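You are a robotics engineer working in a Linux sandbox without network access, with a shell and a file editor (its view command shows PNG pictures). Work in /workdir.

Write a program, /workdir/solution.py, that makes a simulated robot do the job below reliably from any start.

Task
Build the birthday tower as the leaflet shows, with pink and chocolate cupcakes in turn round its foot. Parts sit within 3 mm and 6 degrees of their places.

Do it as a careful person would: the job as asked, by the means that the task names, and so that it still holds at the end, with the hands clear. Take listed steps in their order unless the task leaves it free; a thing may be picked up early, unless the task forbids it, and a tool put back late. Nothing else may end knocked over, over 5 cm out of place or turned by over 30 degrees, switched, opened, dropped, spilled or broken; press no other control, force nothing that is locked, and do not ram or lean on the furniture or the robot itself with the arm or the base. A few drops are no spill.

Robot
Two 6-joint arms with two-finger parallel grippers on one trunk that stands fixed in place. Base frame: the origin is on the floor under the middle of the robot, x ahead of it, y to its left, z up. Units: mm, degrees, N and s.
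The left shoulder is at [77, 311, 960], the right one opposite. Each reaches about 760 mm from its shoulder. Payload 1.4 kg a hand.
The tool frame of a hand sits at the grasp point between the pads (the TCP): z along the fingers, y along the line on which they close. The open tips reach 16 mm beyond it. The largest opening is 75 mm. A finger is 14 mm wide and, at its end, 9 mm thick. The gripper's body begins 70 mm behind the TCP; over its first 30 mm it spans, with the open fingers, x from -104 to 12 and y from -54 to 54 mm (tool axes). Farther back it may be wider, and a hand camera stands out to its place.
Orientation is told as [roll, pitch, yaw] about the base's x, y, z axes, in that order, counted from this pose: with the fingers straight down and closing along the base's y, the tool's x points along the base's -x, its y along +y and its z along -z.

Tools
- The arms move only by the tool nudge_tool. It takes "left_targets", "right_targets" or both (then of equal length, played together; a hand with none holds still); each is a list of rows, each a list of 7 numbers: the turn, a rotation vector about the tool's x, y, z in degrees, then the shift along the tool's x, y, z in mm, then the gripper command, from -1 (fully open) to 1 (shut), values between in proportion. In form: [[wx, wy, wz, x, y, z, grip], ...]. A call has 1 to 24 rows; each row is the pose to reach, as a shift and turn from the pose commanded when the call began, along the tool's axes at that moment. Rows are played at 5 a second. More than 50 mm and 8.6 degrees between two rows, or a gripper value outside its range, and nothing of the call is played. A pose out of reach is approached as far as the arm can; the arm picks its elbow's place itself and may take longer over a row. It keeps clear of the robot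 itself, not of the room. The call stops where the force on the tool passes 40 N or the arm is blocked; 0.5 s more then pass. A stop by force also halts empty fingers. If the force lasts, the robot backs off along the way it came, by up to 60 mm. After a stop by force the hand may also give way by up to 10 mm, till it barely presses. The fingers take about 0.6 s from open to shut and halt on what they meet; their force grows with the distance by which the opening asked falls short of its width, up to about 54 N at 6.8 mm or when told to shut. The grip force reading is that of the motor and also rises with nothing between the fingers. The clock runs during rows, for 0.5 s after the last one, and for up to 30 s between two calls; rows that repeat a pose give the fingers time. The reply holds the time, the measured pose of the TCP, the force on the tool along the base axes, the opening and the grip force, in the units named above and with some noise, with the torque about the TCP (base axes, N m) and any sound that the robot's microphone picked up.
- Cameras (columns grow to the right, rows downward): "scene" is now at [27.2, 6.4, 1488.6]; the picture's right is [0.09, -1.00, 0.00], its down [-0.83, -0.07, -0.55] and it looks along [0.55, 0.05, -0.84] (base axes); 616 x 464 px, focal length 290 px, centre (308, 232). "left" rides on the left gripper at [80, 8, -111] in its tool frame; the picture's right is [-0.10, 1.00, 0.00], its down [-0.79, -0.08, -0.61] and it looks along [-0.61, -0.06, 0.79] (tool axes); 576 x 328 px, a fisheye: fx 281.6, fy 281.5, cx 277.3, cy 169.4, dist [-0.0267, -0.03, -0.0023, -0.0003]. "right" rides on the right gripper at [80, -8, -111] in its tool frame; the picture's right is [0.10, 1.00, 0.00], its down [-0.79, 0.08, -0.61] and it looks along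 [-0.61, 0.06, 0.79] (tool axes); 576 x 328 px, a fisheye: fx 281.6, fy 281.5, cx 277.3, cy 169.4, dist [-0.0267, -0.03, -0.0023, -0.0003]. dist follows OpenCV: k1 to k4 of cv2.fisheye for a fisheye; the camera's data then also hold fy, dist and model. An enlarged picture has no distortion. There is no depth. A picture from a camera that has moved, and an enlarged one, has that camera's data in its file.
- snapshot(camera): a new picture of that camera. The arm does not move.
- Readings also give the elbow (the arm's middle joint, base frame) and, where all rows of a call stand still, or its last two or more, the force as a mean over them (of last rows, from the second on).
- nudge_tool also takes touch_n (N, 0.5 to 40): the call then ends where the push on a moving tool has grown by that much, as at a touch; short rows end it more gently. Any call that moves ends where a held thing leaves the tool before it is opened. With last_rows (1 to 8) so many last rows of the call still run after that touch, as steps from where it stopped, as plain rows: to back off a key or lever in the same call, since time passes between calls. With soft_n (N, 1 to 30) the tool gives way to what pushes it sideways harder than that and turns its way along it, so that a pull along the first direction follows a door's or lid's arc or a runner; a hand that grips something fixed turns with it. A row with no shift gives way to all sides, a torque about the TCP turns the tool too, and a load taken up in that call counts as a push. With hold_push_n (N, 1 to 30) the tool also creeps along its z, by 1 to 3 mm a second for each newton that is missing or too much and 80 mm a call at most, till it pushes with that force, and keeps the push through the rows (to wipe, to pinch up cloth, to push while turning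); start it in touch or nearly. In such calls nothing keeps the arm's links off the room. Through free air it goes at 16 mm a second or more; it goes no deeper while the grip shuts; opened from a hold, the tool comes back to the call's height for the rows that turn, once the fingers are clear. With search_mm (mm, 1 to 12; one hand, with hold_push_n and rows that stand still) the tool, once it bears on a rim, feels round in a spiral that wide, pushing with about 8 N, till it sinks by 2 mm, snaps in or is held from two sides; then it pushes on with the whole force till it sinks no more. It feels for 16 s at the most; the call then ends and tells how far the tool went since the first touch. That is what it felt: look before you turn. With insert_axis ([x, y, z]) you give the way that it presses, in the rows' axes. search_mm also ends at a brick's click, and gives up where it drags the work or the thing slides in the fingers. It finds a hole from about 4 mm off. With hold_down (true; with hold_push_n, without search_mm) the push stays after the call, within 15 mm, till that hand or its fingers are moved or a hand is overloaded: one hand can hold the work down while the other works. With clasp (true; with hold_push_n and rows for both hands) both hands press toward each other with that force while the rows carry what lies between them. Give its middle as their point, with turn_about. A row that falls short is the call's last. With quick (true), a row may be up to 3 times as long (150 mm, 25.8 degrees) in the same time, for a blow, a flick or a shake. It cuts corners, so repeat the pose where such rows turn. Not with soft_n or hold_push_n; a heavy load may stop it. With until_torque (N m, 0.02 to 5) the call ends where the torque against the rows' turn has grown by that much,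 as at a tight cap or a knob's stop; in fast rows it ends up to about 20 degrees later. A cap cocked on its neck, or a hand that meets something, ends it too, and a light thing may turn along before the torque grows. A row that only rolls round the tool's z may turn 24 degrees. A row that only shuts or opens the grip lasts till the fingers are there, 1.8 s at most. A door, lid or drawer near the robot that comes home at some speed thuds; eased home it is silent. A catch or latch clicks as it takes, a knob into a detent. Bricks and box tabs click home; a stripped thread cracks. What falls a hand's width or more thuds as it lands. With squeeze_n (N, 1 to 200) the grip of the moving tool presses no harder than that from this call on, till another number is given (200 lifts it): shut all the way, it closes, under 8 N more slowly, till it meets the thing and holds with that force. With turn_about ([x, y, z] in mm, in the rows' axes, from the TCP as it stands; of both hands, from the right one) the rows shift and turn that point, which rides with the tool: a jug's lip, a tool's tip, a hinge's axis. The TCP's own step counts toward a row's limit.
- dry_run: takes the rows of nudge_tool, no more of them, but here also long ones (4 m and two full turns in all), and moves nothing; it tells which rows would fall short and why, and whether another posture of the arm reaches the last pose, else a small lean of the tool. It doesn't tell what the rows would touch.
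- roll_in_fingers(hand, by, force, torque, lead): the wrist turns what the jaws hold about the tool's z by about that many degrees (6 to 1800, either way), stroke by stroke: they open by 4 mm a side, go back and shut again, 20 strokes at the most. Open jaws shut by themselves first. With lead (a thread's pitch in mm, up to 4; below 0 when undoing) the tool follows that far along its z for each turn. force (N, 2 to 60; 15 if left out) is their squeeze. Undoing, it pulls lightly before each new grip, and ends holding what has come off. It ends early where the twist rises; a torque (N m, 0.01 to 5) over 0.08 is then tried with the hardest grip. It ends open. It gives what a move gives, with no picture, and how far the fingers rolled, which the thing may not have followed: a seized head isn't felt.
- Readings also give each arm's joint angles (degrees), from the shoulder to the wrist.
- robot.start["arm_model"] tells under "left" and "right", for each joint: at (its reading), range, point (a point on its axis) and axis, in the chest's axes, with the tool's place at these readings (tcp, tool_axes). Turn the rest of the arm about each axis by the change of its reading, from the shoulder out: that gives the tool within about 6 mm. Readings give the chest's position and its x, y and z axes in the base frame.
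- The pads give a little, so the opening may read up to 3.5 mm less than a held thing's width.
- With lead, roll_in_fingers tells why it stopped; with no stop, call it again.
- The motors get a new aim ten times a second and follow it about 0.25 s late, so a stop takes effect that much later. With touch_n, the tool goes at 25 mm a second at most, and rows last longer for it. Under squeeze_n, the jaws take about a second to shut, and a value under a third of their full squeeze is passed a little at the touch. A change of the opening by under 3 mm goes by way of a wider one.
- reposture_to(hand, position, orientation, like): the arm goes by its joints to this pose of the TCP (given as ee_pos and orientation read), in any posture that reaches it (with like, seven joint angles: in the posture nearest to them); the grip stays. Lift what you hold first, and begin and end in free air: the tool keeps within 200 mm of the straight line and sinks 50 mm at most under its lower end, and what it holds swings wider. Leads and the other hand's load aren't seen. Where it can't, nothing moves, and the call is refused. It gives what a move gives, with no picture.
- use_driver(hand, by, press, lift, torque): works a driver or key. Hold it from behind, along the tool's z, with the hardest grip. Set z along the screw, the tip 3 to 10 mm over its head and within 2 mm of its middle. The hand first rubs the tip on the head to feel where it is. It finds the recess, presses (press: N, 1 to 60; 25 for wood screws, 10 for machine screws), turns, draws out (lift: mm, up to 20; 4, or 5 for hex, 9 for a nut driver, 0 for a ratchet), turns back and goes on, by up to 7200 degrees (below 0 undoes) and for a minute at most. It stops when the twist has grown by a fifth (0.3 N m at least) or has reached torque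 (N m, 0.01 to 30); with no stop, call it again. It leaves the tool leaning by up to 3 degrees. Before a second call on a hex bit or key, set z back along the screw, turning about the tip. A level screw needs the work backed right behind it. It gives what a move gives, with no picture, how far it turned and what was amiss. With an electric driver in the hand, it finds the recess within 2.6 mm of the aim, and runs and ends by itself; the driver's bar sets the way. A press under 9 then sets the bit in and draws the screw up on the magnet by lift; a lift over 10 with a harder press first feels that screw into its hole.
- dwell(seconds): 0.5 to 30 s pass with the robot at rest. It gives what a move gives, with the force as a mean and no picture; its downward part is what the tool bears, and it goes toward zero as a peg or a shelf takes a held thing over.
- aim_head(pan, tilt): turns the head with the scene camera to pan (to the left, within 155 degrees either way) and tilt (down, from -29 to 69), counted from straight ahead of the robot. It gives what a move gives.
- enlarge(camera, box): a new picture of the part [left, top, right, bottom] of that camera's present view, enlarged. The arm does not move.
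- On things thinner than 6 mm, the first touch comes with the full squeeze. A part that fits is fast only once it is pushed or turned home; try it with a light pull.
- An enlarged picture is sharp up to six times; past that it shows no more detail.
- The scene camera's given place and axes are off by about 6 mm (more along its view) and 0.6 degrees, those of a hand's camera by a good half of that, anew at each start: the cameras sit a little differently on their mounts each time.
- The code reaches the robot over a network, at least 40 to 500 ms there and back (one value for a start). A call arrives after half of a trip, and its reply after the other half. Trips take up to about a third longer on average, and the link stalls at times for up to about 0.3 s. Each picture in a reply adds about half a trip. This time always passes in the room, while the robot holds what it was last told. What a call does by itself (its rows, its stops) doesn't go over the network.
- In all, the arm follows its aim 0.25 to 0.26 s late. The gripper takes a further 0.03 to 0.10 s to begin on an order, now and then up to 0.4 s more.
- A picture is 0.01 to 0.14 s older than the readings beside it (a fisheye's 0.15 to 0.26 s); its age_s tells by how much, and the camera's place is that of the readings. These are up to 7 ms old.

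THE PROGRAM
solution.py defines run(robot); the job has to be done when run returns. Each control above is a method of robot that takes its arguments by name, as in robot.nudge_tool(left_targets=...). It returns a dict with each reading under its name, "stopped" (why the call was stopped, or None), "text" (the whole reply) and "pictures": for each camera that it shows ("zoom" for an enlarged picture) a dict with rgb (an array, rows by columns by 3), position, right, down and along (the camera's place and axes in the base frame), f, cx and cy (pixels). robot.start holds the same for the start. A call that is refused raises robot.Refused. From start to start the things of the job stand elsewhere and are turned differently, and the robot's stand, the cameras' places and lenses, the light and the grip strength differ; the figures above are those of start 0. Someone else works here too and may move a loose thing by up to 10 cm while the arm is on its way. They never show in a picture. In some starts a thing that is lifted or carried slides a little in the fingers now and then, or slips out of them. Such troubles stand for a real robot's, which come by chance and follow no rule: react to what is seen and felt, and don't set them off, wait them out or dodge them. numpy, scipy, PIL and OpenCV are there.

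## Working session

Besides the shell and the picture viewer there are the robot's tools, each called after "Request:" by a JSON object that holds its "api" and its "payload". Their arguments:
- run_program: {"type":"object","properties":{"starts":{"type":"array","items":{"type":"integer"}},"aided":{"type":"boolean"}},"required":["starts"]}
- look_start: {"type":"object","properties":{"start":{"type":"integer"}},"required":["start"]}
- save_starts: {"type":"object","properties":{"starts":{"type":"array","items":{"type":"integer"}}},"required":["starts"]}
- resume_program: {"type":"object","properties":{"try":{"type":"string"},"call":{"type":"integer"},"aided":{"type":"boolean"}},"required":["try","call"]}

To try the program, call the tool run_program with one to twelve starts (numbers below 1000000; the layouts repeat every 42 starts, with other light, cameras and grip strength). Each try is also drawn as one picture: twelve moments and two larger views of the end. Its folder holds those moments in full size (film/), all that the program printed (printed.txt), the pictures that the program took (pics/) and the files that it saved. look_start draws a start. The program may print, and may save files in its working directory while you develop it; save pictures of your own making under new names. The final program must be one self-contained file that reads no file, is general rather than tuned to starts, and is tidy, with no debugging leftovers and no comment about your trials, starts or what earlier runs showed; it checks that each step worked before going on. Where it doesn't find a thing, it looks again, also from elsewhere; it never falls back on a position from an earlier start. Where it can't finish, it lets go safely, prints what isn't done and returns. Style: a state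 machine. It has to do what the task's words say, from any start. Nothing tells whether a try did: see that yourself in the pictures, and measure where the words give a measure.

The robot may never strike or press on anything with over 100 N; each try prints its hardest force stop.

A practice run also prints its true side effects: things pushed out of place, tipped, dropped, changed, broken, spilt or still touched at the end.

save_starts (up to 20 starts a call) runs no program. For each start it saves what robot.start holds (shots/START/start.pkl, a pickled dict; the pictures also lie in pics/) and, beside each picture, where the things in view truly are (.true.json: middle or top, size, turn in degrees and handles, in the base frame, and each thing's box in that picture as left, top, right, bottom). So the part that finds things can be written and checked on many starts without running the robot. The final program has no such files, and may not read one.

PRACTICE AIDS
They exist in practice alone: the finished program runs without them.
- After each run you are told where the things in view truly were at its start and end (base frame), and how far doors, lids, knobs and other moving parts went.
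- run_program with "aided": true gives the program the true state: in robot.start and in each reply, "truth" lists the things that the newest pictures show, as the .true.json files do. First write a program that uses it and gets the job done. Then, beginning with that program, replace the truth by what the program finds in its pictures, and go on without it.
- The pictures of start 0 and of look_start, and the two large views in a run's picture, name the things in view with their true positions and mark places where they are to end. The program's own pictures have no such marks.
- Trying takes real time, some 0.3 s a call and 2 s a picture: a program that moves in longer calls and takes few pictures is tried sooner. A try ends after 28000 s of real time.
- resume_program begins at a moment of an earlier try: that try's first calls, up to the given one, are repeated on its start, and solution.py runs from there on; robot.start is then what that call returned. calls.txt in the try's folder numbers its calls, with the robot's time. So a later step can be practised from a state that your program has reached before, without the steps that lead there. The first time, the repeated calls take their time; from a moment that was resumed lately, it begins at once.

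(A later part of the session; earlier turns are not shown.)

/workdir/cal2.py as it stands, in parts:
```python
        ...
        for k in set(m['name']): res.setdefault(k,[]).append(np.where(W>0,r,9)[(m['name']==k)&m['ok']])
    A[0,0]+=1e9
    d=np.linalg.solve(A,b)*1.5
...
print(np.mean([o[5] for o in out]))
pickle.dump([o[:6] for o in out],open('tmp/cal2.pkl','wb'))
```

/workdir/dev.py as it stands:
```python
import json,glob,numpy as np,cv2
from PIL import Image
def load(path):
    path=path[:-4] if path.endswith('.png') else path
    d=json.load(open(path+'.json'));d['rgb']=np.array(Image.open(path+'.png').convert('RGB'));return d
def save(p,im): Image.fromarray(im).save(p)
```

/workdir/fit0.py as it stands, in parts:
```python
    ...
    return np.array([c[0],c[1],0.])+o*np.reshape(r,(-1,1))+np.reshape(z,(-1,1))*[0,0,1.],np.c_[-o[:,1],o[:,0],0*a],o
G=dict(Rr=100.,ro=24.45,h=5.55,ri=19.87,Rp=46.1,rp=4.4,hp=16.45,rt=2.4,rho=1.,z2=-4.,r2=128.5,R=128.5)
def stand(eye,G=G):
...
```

```bash
cd /workdir; export OMP_NUM_THREADS=1 OPENBLAS_NUM_THREADS=1; sed -i 's/rho=1.,z2=-4.,r2=128.5,R=128.5/rho=0.6,z2=-2.3,r2=129.9,R=129.8/' fit0.py; for free in "" "0" "2,3" "0,2,3" "4"; do sed "s/    A\[0,0\]+=1e9/    A[0,0]+=1e9\n    for j in set(range(5))-set([$free]): A[n+j::5,n+j::5]+=np.eye(6)*1e14/; s/cal2.pkl/cal2_$free.pkl/" cal2.py > tmp/c.py; echo "free $free"; PYTHONPATH=. python3 tmp/c.py | grep -v '^\[(' | tr '\n' ' ' | sed 's/  */ /g'; echo; done
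```

```text
free 

free 0

free 2,3

free 0,2,3

free 4
Traceback (most recent call last):
  File "/workdir/tmp/c.py", line 1, in <module>
    from fit0 import *
  File "/workdir/fit0.py", line 1, in <module>
    import numpy as np, cv2
ModuleNotFoundError: No module named 'cv2'
Traceback (most recent call last):
  File "/workdir/tmp/c.py", line 1, in <module>
    from fit0 import *
  File "/workdir/fit0.py", line 1, in <module>
    import numpy as np, cv2
ModuleNotFoundError: No module named 'cv2'
Traceback (most recent call last):
  File "/workdir/tmp/c.py", line 1, in <module>
    from fit0 import *
  File "/workdir/fit0.py", line 1, in <module>
    import numpy as np, cv2
ModuleNotFoundError: No module named 'cv2'
Traceback (most recent call last):
  File "/workdir/tmp/c.py", line 1, in <module>
    from fit0 import *
  File "/workdir/fit0.py", line 1, in <module>
    import numpy as np, cv2
ModuleNotFoundError: No module named 'cv2'
Traceback (most recent call last):
  File "/workdir/tmp/c.py", line 1, in <module>
    from fit0 import *
  File "/workdir/fit0.py", line 1, in <module>
    import numpy as np, cv2
ModuleNotFoundError: No module named 'cv2'
```

```bash
cd /workdir; ls; ls runs; cat src/base0.py; cat fit0.py
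```

```text
an1.py
cal1.py
cal2.py
dev.py
fit0.py
mont.py
pics
reach.py
rect.py
runs
shots
solution.py
src
start0
tmp
001_start0
003_start0
004_start0
005_start1
005_start10
005_start13
005_start14
005_start16
005_start19
005_start2
005_start3
005_start5
005_start7
005_start8
005_start9
006_start2
006_start3
006_start5
007_start2
import time, pickle
import numpy as np, cv2
from scipy.spatial.transform import Rotation as Rot
DOWN = np.diag([-1.0, 1.0, -1.0])
def rv(v): return Rot.from_rotvec(np.asarray(v,float), degrees=True).as_matrix()
def tov(R): return Rot.from_matrix(R).as_rotvec(degrees=True)
def from_rpy(o): return Rot.from_euler('xyz', o, degrees=True).as_matrix() @ DOWN
def to_rpy(R): return Rot.from_matrix(R @ DOWN).as_euler('xyz', degrees=True)
def lean(yaw, pitch, roll=0):
    "fingers lean outward (away from the camera side) by pitch, heading yaw"
    return rv([0,0,yaw]) @ rv([0,-pitch,0]) @ DOWN @ rv([0,0,roll])
NOTES=open('notes.txt','w') if __name__!='__main__' else None
def note(*a): print(*a,file=NOTES,flush=True)
class Kin:
    def __init__(s, m, chest=(0,0,960)):
        k=[0,1,3,4,5,6]
        s.at=np.array(m['at'])[k]; s.rng=np.array(m['range'])[k]
        s.pt=np.array(m['point'])[k]+chest; s.ax=np.array(m['axis'])[k]; s.ax/=np.linalg.norm(s.ax,axis=1)[:,None]
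        s.tcp=np.array(m['tcp'])+chest
        s.R=Rot.from_matrix(np.array(m['tool_axes']).T).as_matrix()
    def fk(s,q):
        R=np.eye(3);t=np.zeros(3);P=[];A=[]
        for i in range(6):
            P.append(R@s.pt[i]+t);A.append(R@s.ax[i])
            Q=cv2.Rodrigues(s.ax[i]*np.radians(q[i]-s.at[i]))[0]
            t=t+R@(s.pt[i]-Q@s.pt[i]);R=R@Q
        return R@s.tcp+t,R@s.R,np.array(P),np.array(A)
    def ik(s,p,R,q0=None,it=60):
        q=np.array(q0 if q0 is not None else [0,40,0,0,90,0],float)
        if q0 is None:
            q[2]=70;q[3]=45
            q[0]=np.degrees(np.arctan2(p[1]-s.pt[0][1],p[0]-s.pt[0][0]))*s.ax[0][2]
        for _ in range(it):
            c,Rc,P,A=s.fk(q)
            e=np.r_[p-c,200*cv2.Rodrigues(R@Rc.T)[0].ravel()]
            if np.abs(e).max()<0.05:break
            J=np.vstack([np.cross(A,c-P).T,200*A.T])
            d=np.degrees(np.linalg.solve(J.T@J+25*np.eye(6),J.T@e))
            d*=min(1,20/np.abs(d).max())
            q=np.clip(q+d,s.rng[:,0],s.rng[:,1])
        return q,np.linalg.norm(e)
class Arm:
    def __init__(s,robot,side,log):
        s.r=robot;s.side=side;s.log=log;s.take(robot.start);s.cp=s.p.copy();s.cR=s.R.copy();s.grip=-1
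        s.kin=Kin(robot.start['arm_model'][side]) if 'arm_model' in robot.start else None
    def take(s,r):
        s.last=r;s.p=np.array(r[s.side+'_ee_pos']);s.R=from_rpy(r[s.side+'_orientation'])
        s.q=np.array(r[s.side+'_joint angles'])[[0,1,3,4,5,6]]
    def go(s,p=None,R=None,grip=None,step=40,turn=7,hold=0,**kw):
        p=s.cp if p is None else np.array(p,float);R=s.cR if R is None else R
        if grip is not None:s.grip=grip
        n=max(1,int(np.ceil(max(np.linalg.norm(p-s.cp)/step,np.linalg.norm(tov(s.cR.T@R))/turn))))
        while n>0:
            k=min(n,24-hold);d=s.cR.T@(p-s.cp);w=tov(s.cR.T@R)
            rows=[[*map(float,w*i/n),*map(float,d*i/n),s.grip] for i in range(1,k+1)]
            rows+=[rows[-1]]*hold
            t=time.time()
            r=s.r.nudge_tool(**{s.side+'_targets':rows},**kw)
            s.cp=s.cp+s.cR@d*k/n;s.cR=s.cR@rv(w*k/n);n-=k
            s.take(r)
            s.log.append(dict({a:b for a,b in r.items() if a!='pictures'},side=s.side,cp=s.cp.copy(),cR=s.cR.copy()))
            note(s.side,'t',r['time'],'cmd',s.cp.round(1),'err',(s.p-s.cp).round(1),tov(s.R@s.cR.T).round(1),'F',r[s.side+'_force'],'gap',r[s.side+'_finger_gap'],r['stopped'],list(r.get('pictures',{})),round(time.time()-t,1))
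            if r['stopped']:break
        return r
    def to(s,p,R=None,n=2,**kw):
        p=np.array(p,float);R=s.cR if R is None else R
        s.go(p,R,**kw)
        for _ in range(n): s.go(s.cp+(p-s.p),hold=1)
    def zoom(s,P,half):
        pic=s.r.start['pictures'][s.side];R0=from_rpy(s.r.start[s.side+'_orientation'])
        C=np.array([pic['right'],pic['down'],pic['along']])@R0;c=R0.T@(pic['position']-np.array(s.r.start[s.side+'_ee_pos']))
        v=C@(s.R.T@(np.array(P)-s.p)-c);th=np.arctan2(np.hypot(*v[:2]),v[2]);u=v[:2]/np.hypot(*v[:2])*th*281.6+[277.3,169.4]
        u=np.clip(u,half,[576-half,328-half])
        return s.r.enlarge(camera=s.side,box=[int(u[0]-half),int(u[1]-half),int(u[0]+half),int(u[1]+half)])
import numpy as np, cv2
from scipy.spatial.transform import Rotation as Rot
def rv(v): return cv2.Rodrigues(np.radians(np.asarray(v,float)))[0]
def tov(R): return Rot.from_matrix(R).as_rotvec(degrees=True)
class Pose:
    def __init__(s,p=(0,0,0),R=None): s.p=np.array(p,float); s.R=np.eye(3) if R is None else np.array(R,float)
    def __matmul__(s,o): return Pose(s.p+s.R@o.p,s.R@o.R) if isinstance(o,Pose) else np.asarray(o,float)@s.R.T+s.p
    def inv(s): return Pose(-s.R.T@s.p,s.R.T)
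class View:
    def __init__(s,d):
        s.rgb=d['rgb'];s.f=d['f'];s.c=np.array([d['cx'],d['cy']])-0.5
        s.pose=Pose(d['position'],Rot.from_matrix(np.array([d['right'],d['down'],d['along']]).T).as_matrix())
        im=cv2.GaussianBlur(s.rgb.astype(np.float32),(0,0),0.8)
        r,g,b=cv2.split(im)
        s.ch={'light':np.log(im.mean(2)+12),'blue':(b-r)/(b+r+20)}
    k=np.zeros(5)
    def px(s,Xc):
        x=Xc[...,:2]/np.maximum(Xc[...,2:],1)
        return (x*(1+s.k[0]+s.k[1]*np.minimum((x*x).sum(-1,keepdims=True),1))*[1,1+s.k[4]]+s.k[2:4])*s.f+s.c
def sample(img,uv): 
    return cv2.remap(img,uv[...,0].astype(np.float32),uv[...,1].astype(np.float32),cv2.INTER_LINEAR,borderMode=cv2.BORDER_REPLICATE)
def circle(c,r,z,a):
    "points, tangents, outward"
    o=np.c_[np.cos(a),np.sin(a),0*a]
    return np.array([c[0],c[1],0.])+o*np.reshape(r,(-1,1))+np.reshape(z,(-1,1))*[0,0,1.],np.c_[-o[:,1],o[:,0],0*a],o
G=dict(Rr=100.,ro=24.45,h=5.55,ri=19.87,Rp=46.1,rp=4.4,hp=16.45,rt=2.4,rho=0.6,z2=-2.3,r2=129.9,R=129.8)
def stand(eye,G=G):
    E=[]
    a=np.radians(np.arange(0,360,2.5));er=eye[0]*np.cos(a)+eye[1]*np.sin(a)
    t=np.arctan2(G['R']-G['rho']-er,eye[2]+G['rho'])
    X,T,O=circle((0,0),G['R']-G['rho']+G['rho']*np.cos(t),-G['rho']+G['rho']*np.sin(t),a)
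    E.append(('rimfar',X,T,-O,'blue',er<120))
    X,T,O=circle((0,0),G['r2'],G['z2'],a);E.append(('rimnear',X,T,-O,'blue',er>135))
    a=np.radians(np.arange(0,360,10.))
    for k in range(8):
        c=G['Rr']*np.array([np.cos(k*np.pi/4),np.sin(k*np.pi/4)])
        er=((eye[0]-c[0])*np.cos(a)+(eye[1]-c[1])*np.sin(a))
        X,T,O=circle(c,G['ro'],G['h'],a);E.append(('ringtop',X,T,-O,'light',(er-23)/eye[2]>0.3))
        X,T,O=circle(c,G['ri'],0,a);E.append(('ringfloor',X,T,-O,'light',(18-er)/eye[2]>0.3))
    for k in range(4):
        c=G['Rp']*np.array([np.cos(k*np.pi/2+np.pi/4),np.sin(k*np.pi/2+np.pi/4)])
        d=eye[:2]-c;ae=np.arctan2(d[1],d[0]);da=np.arccos(min(1,G['rp']/np.linalg.norm(d)))
        z=np.linspace(2,11,7)
        for s in (-1,1):
            X,T,O=circle(c,G['rp'],z,np.full(7,ae+s*da));E.append(('pegside',X,T*0+[0,0,1],O,'light',z>0))
        X,T,O=circle(c,G['rt'],G['hp'],ae+np.radians(np.linspace(-80,80,7)));E.append(('pegtop',X,T,-O,'light',z>0))
    return E
def flat(E):
    return (np.concatenate([[e[0]]*len(e[1]) for e in E]),*[np.concatenate([e[i] for e in E]) for i in (1,2,3)],np.concatenate([[e[4]]*len(e[1]) for e in E]),np.concatenate([e[5] for e in E]))
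def measure(v,T,E,w):
    name,X,Tn,H,ch,ok=flat(E)
    Xc=T@X;u=v.px(Xc);t=v.px(T@(X+Tn*0.1))-u;t/=np.linalg.norm(t,axis=1)[:,None]+1e-9
    n=np.c_[-t[:,1],t[:,0]];n*=np.sign(((v.px(T@(X+H*0.1))-u)*n).sum(1))[:,None]
    h,wd=v.rgb.shape[:2]
    ok=ok&(Xc[:,2]>20)&(u[:,0]>3)&(u[:,1]>3)&(u[:,0]<wd-4)&(u[:,1]<h-4)
    s=np.arange(-w-2,w+3.)
    uv=u[:,None]+n[:,None]*s[None,:,None]
    prof=np.zeros(uv.shape[:2])
    for c in set(ch):
        m=ch==c;prof[m]=sum(sample(v.ch[c],uv[m]+k*t[m,None]) for k in (-1.2,0,1.2))/3
    blue=sample(v.ch['blue'],uv)
    g=prof[:,2:]-prof[:,:-2]
    gate=np.where((ch=='light')[:,None],np.minimum(blue[:,2:],blue[:,:-2])>0.06,blue[:,2:]>0.06)
    peak=(g[:,1:-1]>=g[:,2:])&(g[:,1:-1]>g[:,:-2])&gate[:,1:-1]
    sc=np.where(peak,g[:,1:-1],0)*np.exp(-0.5*(s[2:-2]/(0.8*w))**2)
    k=sc.argmax(1);i=np.arange(len(k));a,b,c=g[i,k],g[i,k+1],g[i,k+2]
    d=s[k+2]+np.clip(0.5*(a-c)/np.minimum(a-2*b+c,-1e-9),-.5,.5)
    st=np.where(sc[i,k]>0,b,0)/np.where(ch=='light',0.08,0.04)
    return name,X,u+n*d[:,None],n,np.clip(st,0,1)*ok*(st>0.25),ok
def jac(v,T,X,n):
    Xc=T@X;z=Xc[:,2:]
    J=v.f/z*np.c_[n,-(n*Xc[:,:2]/z).sum(1)]
    return np.c_[J,np.cross(Xc-T.p,J)*np.pi/180]
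def fit(v,T,model,ws=(12,8,5,3,3,2)):
    for w in ws:
        name,X,uo,n,wt,ok=measure(v,T,model(T.inv().p),w)
        for it in range(4):
            r=((uo-v.px(T@X))*n).sum(1);J=jac(v,T,X,n)
            c=max(0.5,w*0.4*0.7**it);W=wt/(1+(r/c)**2)**2
            d=np.linalg.solve(J.T@(J*W[:,None])+np.eye(6)*0.01,J.T@(W*r))
            T=Pose(T.p+d[:3],rv(d[3:])@T.R)
    return T,dict(name=name,X=X,uo=uo,n=n,W=W,r=r,ok=ok,good=((abs(r)<1)&(wt>0)).sum()/max(1,ok.sum()))
def draw(v,T,m,k=2):
    im=cv2.resize(v.rgb,None,fx=k,fy=k,interpolation=cv2.INTER_CUBIC)
    for u,o,W in zip(v.px(T@m['X']),m['ok'],m['W']):
        if o: cv2.circle(im,tuple(int(x) for x in (u*k+(k-1)/2)*16),16,(0,255,0) if W>0.15 else (255,0,0),-1,cv2.LINE_AA,4)
    return im
```

```bash
cd /workdir; cat mont.py dev.py cal1.py cal2.py; cat solution.py | tail -80
```

```text
import sys
from PIL import Image
def mont(files, out, cols=2, scale=1.0):
    ims=[Image.open(f).convert('RGB') if isinstance(f,str) else Image.fromarray(f) for f in files]
    ims=[i.resize((int(i.width*scale),int(i.height*scale)),Image.LANCZOS) for i in ims]
    w=max(i.width for i in ims);h=max(i.height for i in ims)
    rows=(len(ims)+cols-1)//cols
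    M=Image.new('RGB',(w*cols,h*rows))
    for k,i in enumerate(ims): M.paste(i,((k%cols)*w,(k//cols)*h))
    M.save(out)
if __name__=='__main__':
    mont(sys.argv[4:],sys.argv[1],int(sys.argv[2]),float(sys.argv[3]))
import json,glob,numpy as np,cv2
from PIL import Image
def load(path):
    path=path[:-4] if path.endswith('.png') else path
    d=json.load(open(path+'.json'));d['rgb']=np.array(Image.open(path+'.png').convert('RGB'));return d
def save(p,im): Image.fromarray(im).save(p)
from fit0 import *
from dev import *
import pickle
from mont import mont
np.set_printoptions(precision=2,suppress=True,linewidth=200)
out=[]
for s,S in ((2,(477,53,-81)),(3,(496,-82,86)),(5,(495,41,-85))):
    log=[l for l in pickle.load(open(f'runs/006_start{s}/log.pkl','rb')) if 'pic' in l]
    F=sorted(glob.glob(f'runs/006_start{s}/pics/*zoom.png'));F=F[:14]+F[15:29]
    W=Pose([S[0],S[1],760],rv([0,0,S[2]]))
    for f,l in zip(F,log):
        v=View(load(f));T0=v.pose.inv()@W
        best=None
        for dx,dy in ((0,0),(15,0),(-15,0),(0,15),(0,-15)):
            T,m=fit(v,Pose(T0.p+[dx,dy,0],T0.R),lambda e:stand(e)[:2],(40,25,12,6))
            T.R=T.R@rv([0,0,tov(T.R.T@T0.R)[2]])
            for a in (0,-3,3):
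                T2,m=fit(v,Pose(T.p,T.R@rv([0,0,a])),stand,(12,8,5,3,2))
                if best is None or m['good']>best[1]['good']:best=T2,m
                if m['good']>0.6:break
            if best[1]['good']>0.5:break
        T,m=best
        out.append([s,f,l,W,T,m['good'],v])
print(np.array([o[5] for o in out]))
keys=list(G)
for rnd in range(4):
    A=np.eye(len(keys))*1e-2;b=np.zeros(len(keys));res={}
    for o in out:
        v=o[6];T,m=fit(v,o[4],stand,(5,3,2));o[4]=T;o[5]=m['good']
        if m['good']<0.45:continue
        e=T.inv().p;X0=flat(stand(e))[1];u0=v.px(T@X0)
        r=((m['uo']-u0)*m['n']).sum(1);J=jac(v,T,X0,m['n']);W=m['W']
        JG=np.array([((v.px(T@flat(stand(e,{**G,k:G[k]+0.01}))[1])-u0)*m['n']).sum(1)/0.01 for k in keys]).T
        H=np.linalg.inv(J.T@(J*W[:,None]));JG=JG-J@(H@(J.T@(JG*W[:,None])))
        A+=JG.T@(JG*W[:,None]);b+=JG.T@(W*r)
        for k in set(m['name']): res.setdefault(k,[]).append(np.where(W>0,r,9)[(m['name']==k)&m['ok']])
    A[0,0]+=1e9
    d=np.linalg.solve(A,b)*1.5
    for k,x in zip(keys,d):G[k]+=x
    print({k:round(x,2) for k,x in G.items()})
for k,x in res.items():
    x=np.concatenate(x);print(k,len(x),(abs(x)<1).mean().round(2),x[abs(x)<1].mean().round(2),x[abs(x)<1].std().round(2))
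print(np.array([o[5] for o in out]))
pickle.dump([o[:6] for o in out],open('tmp/cal1.pkl','wb'))
mont([draw(out[i][6],*fit(out[i][6],out[i][4],stand,(2,))) for i in (1,48)],'tmp/a.png',2,0.8)
from fit0 import *
from dev import *
import pickle
np.set_printoptions(precision=3,suppress=True,linewidth=200)
out=[o+[View(load(o[1]))] for o in pickle.load(open('tmp/cal1.pkl','rb')) if o[5]>0.45]
keys=list(G);cams=sorted({(o[0],o[2]['side']) for o in out});K=np.zeros((len(cams),5));n=len(keys)
for rnd in range(5):
    A=np.eye(n+K.size)*1e-2;b=np.zeros(len(A));res={}
    for o in out:
        c=cams.index((o[0],o[2]['side']));v=o[6];v.k=K[c].copy();T,m=fit(v,o[4],stand,(5,3,2));o[4]=T;o[5]=m['good']
        e=T.inv().p;X0=flat(stand(e))[1];u0=v.px(T@X0)
        r=((m['uo']-u0)*m['n']).sum(1);J=jac(v,T,X0,m['n']);W=m['W']
        JG=np.zeros((len(r),len(A)))
        JG[:,:n]=np.array([((v.px(T@flat(stand(e,{**G,k:G[k]+0.01}))[1])-u0)*m['n']).sum(1)/0.01 for k in keys]).T
        for j in range(5):
            v.k=K[c]+np.eye(5)[j]*1e-5;JG[:,n+5*c+j]=((v.px(T@X0)-u0)*m['n']).sum(1)/1e-5
        H=np.linalg.inv(J.T@(J*W[:,None]));JG=JG-J@(H@(J.T@(JG*W[:,None])))
        A+=JG.T@(JG*W[:,None]);b+=JG.T@(W*r)
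        for k in set(m['name']): res.setdefault(k,[]).append(np.where(W>0,r,9)[(m['name']==k)&m['ok']])
    A[0,0]+=1e9
    d=np.linalg.solve(A,b)*1.5
    for k,x in zip(keys,d):G[k]+=x
    K+=d[n:].reshape(-1,5)
print({k:round(float(x),2) for k,x in G.items()});print(cams);print(K)
for k,x in res.items():
    x=np.concatenate(x);print(k,len(x),(abs(x)<1).mean().round(2),x[abs(x)<1].mean().round(2),x[abs(x)<1].std().round(2))
print(np.mean([o[5] for o in out]))
pickle.dump([o[:6] for o in out],open('tmp/cal2.pkl','wb'))
        for i in range(6):
            P.append(R@s.pt[i]+t);A.append(R@s.ax[i])
            Q=cv2.Rodrigues(s.ax[i]*np.radians(q[i]-s.at[i]))[0]
            t=t+R@(s.pt[i]-Q@s.pt[i]);R=R@Q
        return R@s.tcp+t,R@s.R,np.array(P),np.array(A)
    def ik(s,p,R,q0=None,it=60):
        q=np.array(q0 if q0 is not None else [0,40,0,0,90,0],float)
        if q0 is None:
            q[2]=70;q[3]=45
            q[0]=np.degrees(np.arctan2(p[1]-s.pt[0][1],p[0]-s.pt[0][0]))*s.ax[0][2]
        for _ in range(it):
            c,Rc,P,A=s.fk(q)
            e=np.r_[p-c,200*cv2.Rodrigues(R@Rc.T)[0].ravel()]
            if np.abs(e).max()<0.05:break
            J=np.vstack([np.cross(A,c-P).T,200*A.T])
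            d=np.degrees(np.linalg.solve(J.T@J+25*np.eye(6),J.T@e))
            d*=min(1,20/np.abs(d).max())
            q=np.clip(q+d,s.rng[:,0],s.rng[:,1])
        return q,np.linalg.norm(e)
class Arm:
    def __init__(s,robot,side,log):
        s.r=robot;s.side=side;s.log=log;s.take(robot.start);s.cp=s.p.copy();s.cR=s.R.copy();s.grip=-1
        s.kin=Kin(robot.start['arm_model'][side]) if 'arm_model' in robot.start else None
    def take(s,r):
        s.last=r;s.p=np.array(r[s.side+'_ee_pos']);s.R=from_rpy(r[s.side+'_orientation'])
        s.q=np.array(r[s.side+'_joint angles'])[[0,1,3,4,5,6]]
    def go(s,p=None,R=None,grip=None,step=40,turn=7,hold=0,**kw):
        p=s.cp if p is None else np.array(p,float);R=s.cR if R is None else R
        if grip is not None:s.grip=grip
        n=max(1,int(np.ceil(max(np.linalg.norm(p-s.cp)/step,np.linalg.norm(tov(s.cR.T@R))/turn))))
        while n>0:
            k=min(n,24-hold);d=s.cR.T@(p-s.cp);w=tov(s.cR.T@R)
            rows=[[*map(float,w*i/n),*map(float,d*i/n),s.grip] for i in range(1,k+1)]
            rows+=[rows[-1]]*hold
            t=time.time()
            r=s.r.nudge_tool(**{s.side+'_targets':rows},**kw)
            s.cp=s.cp+s.cR@d*k/n;s.cR=s.cR@rv(w*k/n);n-=k
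            s.take(r)
            s.log.append(dict({a:b for a,b in r.items() if a!='pictures'},side=s.side,cp=s.cp.copy(),cR=s.cR.copy()))
            note(s.side,'t',r['time'],'cmd',s.cp.round(1),'err',(s.p-s.cp).round(1),tov(s.R@s.cR.T).round(1),'F',r[s.side+'_force'],'gap',r[s.side+'_finger_gap'],r['stopped'],list(r.get('pictures',{})),round(time.time()-t,1))
            if r['stopped']:break
        return r
    def to(s,p,R=None,n=2,**kw):
        p=np.array(p,float);R=s.cR if R is None else R
        s.go(p,R,**kw)
        for _ in range(n): s.go(s.cp+(p-s.p),hold=1)
    def zoom(s,P,half):
        pic=s.r.start['pictures'][s.side];R0=from_rpy(s.r.start[s.side+'_orientation'])
        C=np.array([pic['right'],pic['down'],pic['along']])@R0;c=R0.T@(pic['position']-np.array(s.r.start[s.side+'_ee_pos']))
        v=C@(s.R.T@(np.array(P)-s.p)-c);th=np.arctan2(np.hypot(*v[:2]),v[2]);u=v[:2]/np.hypot(*v[:2])*th*281.6+[277.3,169.4]
        u=np.clip(u,half,[576-half,328-half])
        return s.r.enlarge(camera=s.side,box=[int(u[0]-half),int(u[1]-half),int(u[0]+half),int(u[1]+half)])
def run(robot):
    log=[]
    R=Arm(robot,'right',log);L=Arm(robot,'left',log)
    T=robot.start['truth']
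    get=lambda n:[np.array(t['centre']) for t in T if n in t['name']]
    S=get('stand')[0];S[2]=760
    L.go([220,520,1020],lean(20,0))
    # low view of the stand
    R.go([400,-20,930],lean(40,50));R.to([425,5,812],lean(42,56))
    robot.snapshot(camera='right');R.zoom(S,50);R.zoom(S+[-72,-72,0],60);R.zoom(S+[-90,-90,0],110)
    R.go(R.cp+[0,0,120])
    # candle
    c=get('candle')[0];c[2]=808;o=lean(5,35)
    R.go(c+[0,0,120],o,grip=0.1);R.to(c+[0,0,40]);R.zoom(c,70);R.to(c);R.zoom(c,70)
    R.go(grip=1,hold=4,squeeze_n=20);R.zoom(c,70);R.go(R.cp+[0,0,50]);R.zoom(R.p+[0,0,-25],85);R.zoom(R.p+[0,0,-50],40)
    R.go(R.cp+[0,0,-30]);R.go(R.cp+[0,0,-20],step=3);R.go(grip=0.1,hold=3);R.go(R.cp+[0,0,120])
    # pillar
    c=get('pillar')[0];c[2]=835;o=lean(5,25)
    R.go(c+[0,0,90],o,grip=-0.2);R.to(c+[0,0,50]);R.zoom(c,80);R.to(c);R.zoom(c+[0,0,-25],100)
    R.go(grip=1,hold=4,squeeze_n=30);R.zoom(c+[0,0,-25],100);R.go(R.cp+[0,0,40]);R.zoom(R.p+[0,0,-55],100)
    R.go(R.cp+[0,0,-25]);R.go(R.cp+[0,0,-15],step=3);R.go(grip=-0.2,hold=3);R.go(R.cp+[0,0,120])
    # drag the stand by a peg
    a=np.radians([t['yaw'] for t in T if 'stand' in t['name']][0]+45+np.arange(4)*90)
    pegs=S+41*np.c_[np.cos(a),np.sin(a),0*a];g=pegs[np.argmin(pegs[:,0])]+[0,0,19]
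    R.go(g+[0,0,150],lean(35,20),grip=0);R.to(g+[0,0,30]);R.zoom(g,80);R.to(g);R.zoom(g,80)
    R.go(grip=1,hold=4,squeeze_n=20);R.go(R.cp+[-70,0,0],step=6);R.zoom(R.p,150);R.go(grip=0,hold=3);R.go(R.cp+[0,0,150])
    R.go([220,-520,1020],lean(-20,0))
    pickle.dump(log,open('log.pkl','wb'))
```

View /workdir/start0/pics/000_scene.png

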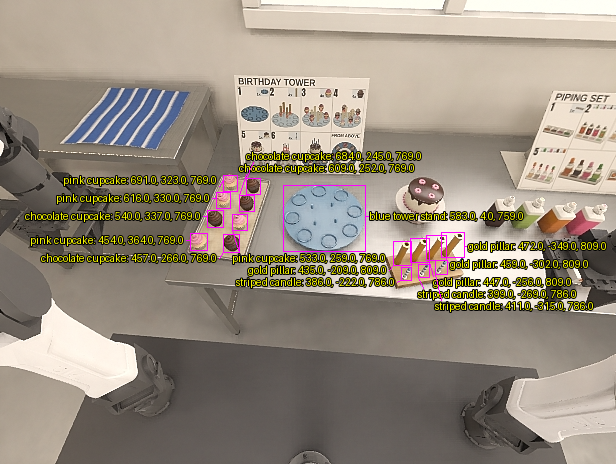

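```bash
cd /workdir; ls runs/004_start0/pics runs/007_start2/pics; python3 mont.py tmp/a.png 3 0.7 $(ls runs/004_start0/pics/*zoom.png | head -9); python3 mont.py tmp/b.png 4 0.6 $(ls runs/007_start2/pics/*zoom.png | head -16)
```

```text
runs/004_start0/pics:
000_left.json
000_left.png
000_right.json
000_right.png
000_scene.json
000_scene.png
001_zoom.json
001_zoom.png
002_zoom.json
002_zoom.png
003_zoom.json
003_zoom.png
005_left.json
005_left.png
006_zoom.json
006_zoom.png
008_left.json
008_left.png
009_zoom.json
009_zoom.png
013_left.json
013_left.png
015_left.json
015_left.png
016_zoom.json
016_zoom.png
018_left.json
018_left.png
019_zoom.json
019_zoom.png
020_zoom.json
020_zoom.png
021_scene.json
021_scene.png
022_zoom.json
022_zoom.png
027_right.json
027_right.png
028_zoom.json
028_zoom.png
030_right.json
030_right.png
031_zoom.json
031_zoom.png

runs/007_start2/pics:
000_left.json
000_left.png
000_right.json
000_right.png
000_scene.json
000_scene.png
007_right.json
007_right.png
008_zoom.json
008_zoom.png
009_zoom.json
009_zoom.png
010_zoom.json
010_zoom.png
018_zoom.json
018_zoom.png
022_zoom.json
022_zoom.png
025_zoom.json
025_zoom.png
027_zoom.json
027_zoom.png
028_zoom.json
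028_zoom.png
039_zoom.json
039_zoom.png
043_zoom.json
043_zoom.png
046_zoom.json
046_zoom.png
048_zoom.json
048_zoom.png
059_zoom.json
059_zoom.png
063_zoom.json
063_zoom.png
067_zoom.json
067_zoom.png
```

View /workdir/tmp/a.png

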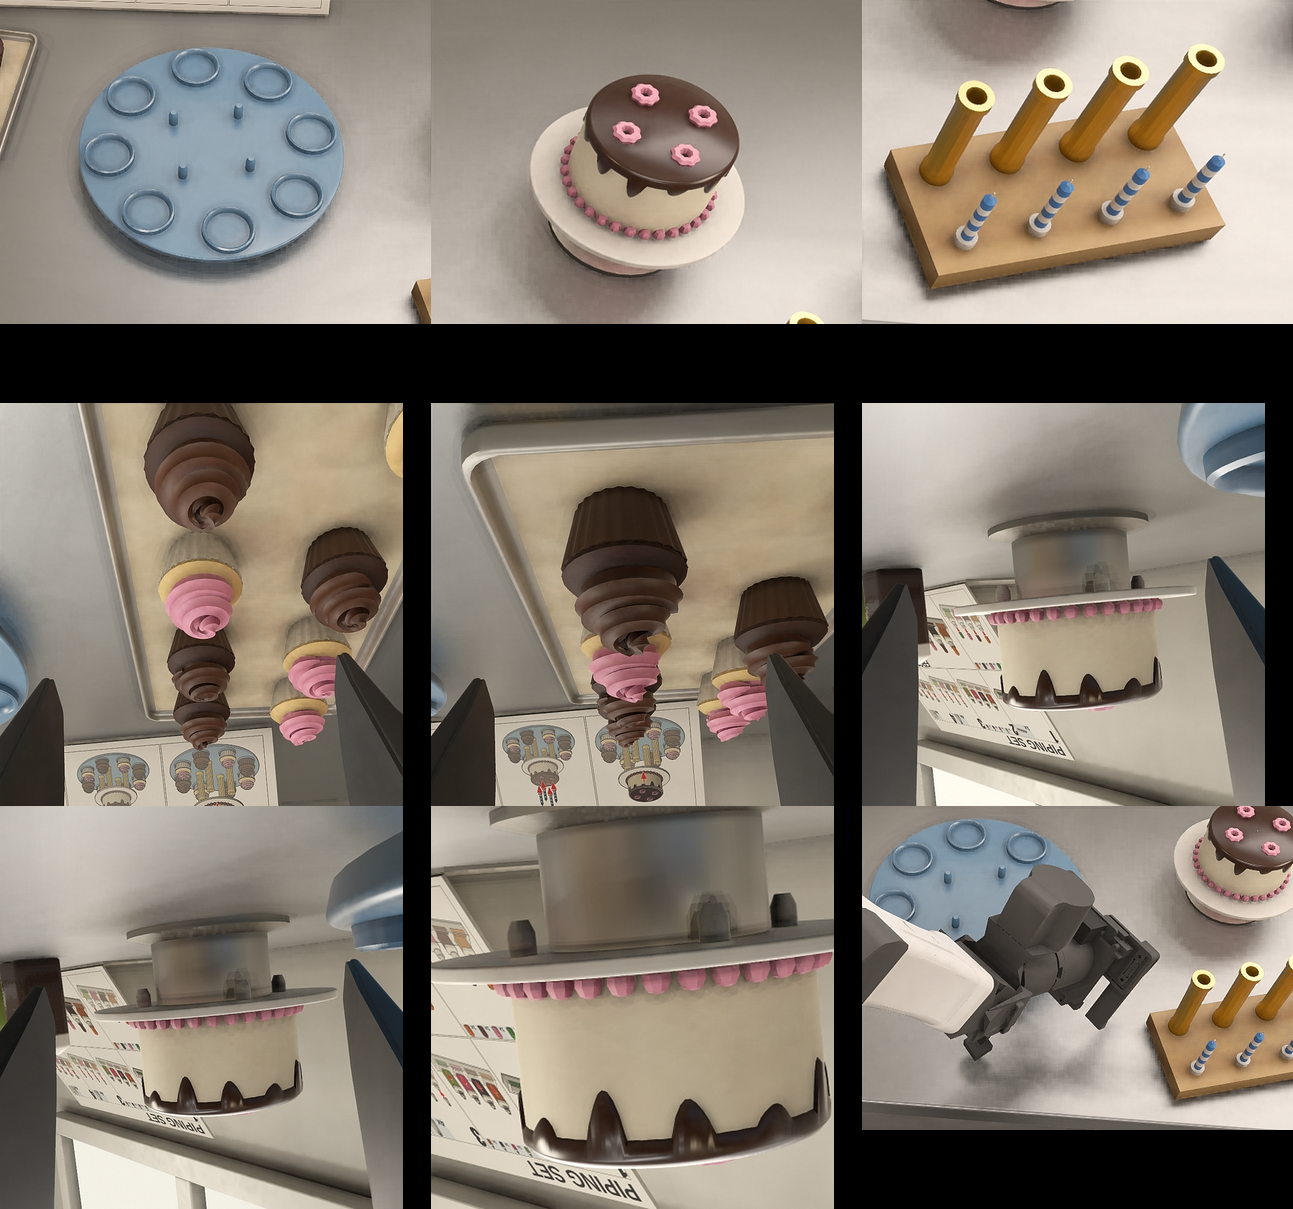

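View /workdir/tmp/b.png

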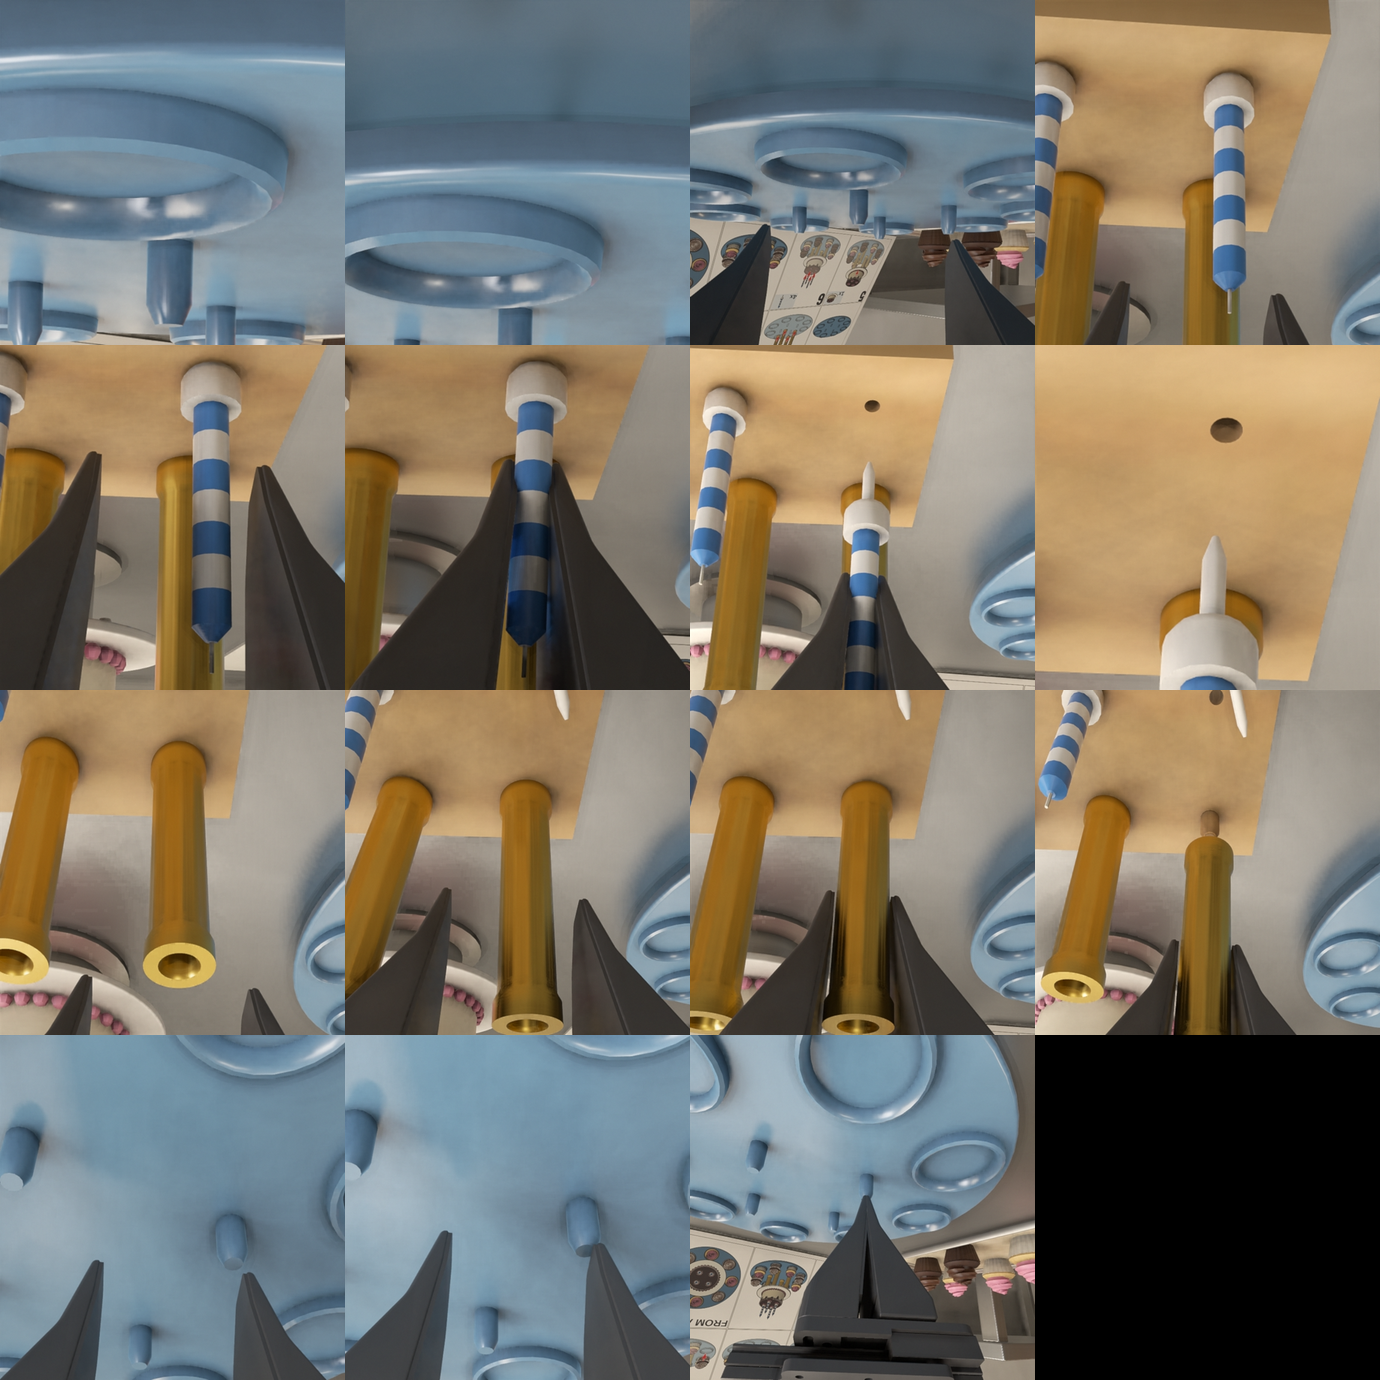

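```bash
cd /workdir; export OMP_NUM_THREADS=1 OPENBLAS_NUM_THREADS=1; cat > cal3.py <<'E'
from fit0 import *
from dev import *
import pickle,sys
from scipy.optimize import least_squares
np.set_printoptions(precision=2,suppress=True,linewidth=200)
src=open('src/base0.py').read().replace("NOTES=open('notes.txt','w') if __name__!='__main__' else None","NOTES=None")
B={};exec(src,B);Kin=B['Kin'];from_rpy=B['from_rpy']
D=pickle.load(open('tmp/cal2.pkl','rb'))
print(D[0][2].keys())
st=pickle.load(open('shots/2/start.pkl','rb'))
print(st['arm_model']['right'])
for o in D[:14]:
    l=o[2];print(o[0],l['side'],np.array(l[l['side']+'_joint angles'])[[0,1,3,4,5,6]],l[l['side']+'_ee_pos'],l[l['side']+'_orientation'],round(o[5],2))
E
python3 cal3.py
```

```text
dict_keys(['stopped', 'text', 'time', 'left_ee_pos', 'left_orientation', 'left_force', 'left_wrist_torque', 'left_finger_gap', 'left_grasp_force', 'left_joint angles', 'left_elbow', 'right_ee_pos', 'right_orientation', 'right_force', 'right_wrist_torque', 'right_finger_gap', 'right_grasp_force', 'right_joint angles', 'right_elbow', "right joints allow a turn about the tool's z of", 'chest position', 'chest axes', 'head pan, tilt', 'truth', 'side', 'cp', 'cR', 'pic'])
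{'at': [30.87, 15.21, 0.0, 83.1, 81.36, 89.43, 30.54], 'range': [[-148.0, 173.0], [-88.0, 118.0], [0.0, 0.0], [2.0, 175.0], [-88.0, 88.0], [2.0, 178.0], [-118.0, 118.0]], 'point': [[60.0, -300.0, -40.9], [77.2, -289.7, 0.0], [77.2, -289.7, 0.0], [136.6, -254.2, 254.7], [352.1, -125.3, 278.7], [386.4, -104.9, 204.9], [352.5, -124.7, 169.4]], 'axis': [[0.0, 0.0, 1.0], [-0.5131, 0.8583, 0.0], [0.0, 0.0, 0.0], [-0.5131, 0.8583, 0.0], [-0.5131, 0.8583, 0.0], [-0.8583, -0.5131, -0.0057], [-0.0002, 0.0115, -0.9999]], 'slides': [False, False, False, False, False, False, False], 'tcp': [308.5, -123.5, 38.4], 'tool_axes': [[-1.0, -0.0059, 0.0001], [-0.0059, 0.9999, 0.0115], [-0.0002, 0.0115, -0.9999]]}
2 right [ 34.3  20.8 106.2  17.1  74.4  -6.5] [408.3, -14.8, 891.0] [10.9, -37.4, 42.1] 0.71
2 right [ 32.7  50.9  52.2  67.   79.7 -52.4] [477.0, -37.8, 884.9] [-1.8, -14.1, 86.2] 0.66
2 right [ 48.5  31.   93.9  26.8 100.1  27.6] [379.2, 47.5, 864.2] [5.5, -29.5, 16.9] 0.73
2 right [ 21.5  39.5  69.4  66.   63.2 -81.8] [469.4, -99.6, 899.4] [-1.5, -27.2, 104.9] 0.72
2 right [ 28.9  47.7  51.3  72.2  78.1 -65.7] [488.3, -69.2, 914.4] [-3.4, -14.4, 96.0] 0.7
2 right [ 46.4  61.1  35.2  78.4  98.3 -41.1] [436.3, 18.6, 884.0] [-9.8, 1.4, 86.9] 0.53
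2 right [ 35.   37.4  83.7  37.   76.4 -51.9] [456.0, -16.8, 858.2] [-10.0, -23.6, 91.7] 0.67
2 right [ 23.8  35.7  71.2  58.6  62.5 -76.3] [479.8, -72.2, 923.9] [-9.0, -29.6, 106.0] 0.73
2 right [ 33.9  60.8  37.9  73.1  69.3 -33.7] [454.9, 8.1, 870.1] [12.8, -18.2, 67.0] 0.67
2 right [36.6 34.8 88.3 27.7 81.2 -4.2] [437.5, 7.9, 862.8] [6.4, -29.7, 41.4] 0.69
2 right [41.8 50.2 35.1 79.6 92.7 43.6] [413.4, 46.2, 967.5] [8.7, -12.7, -3.2] 0.75
2 right [ 35.8  18.9 102.1  35.1  81.6 -19.9] [384.0, -55.0, 898.3] [-0.8, -25.3, 57.6] 0.72
2 left [ 44.1  28.2  97.2  36.9 102.9  -2.6] [381.0, 43.7, 861.6] [13.7, -17.1, -46.8] 0.78
2 left [ 34.4  45.6  57.5  70.  105.7  37.9] [446.5, 58.3, 903.8] [8.2, -15.1, 3.4] 0.75
```

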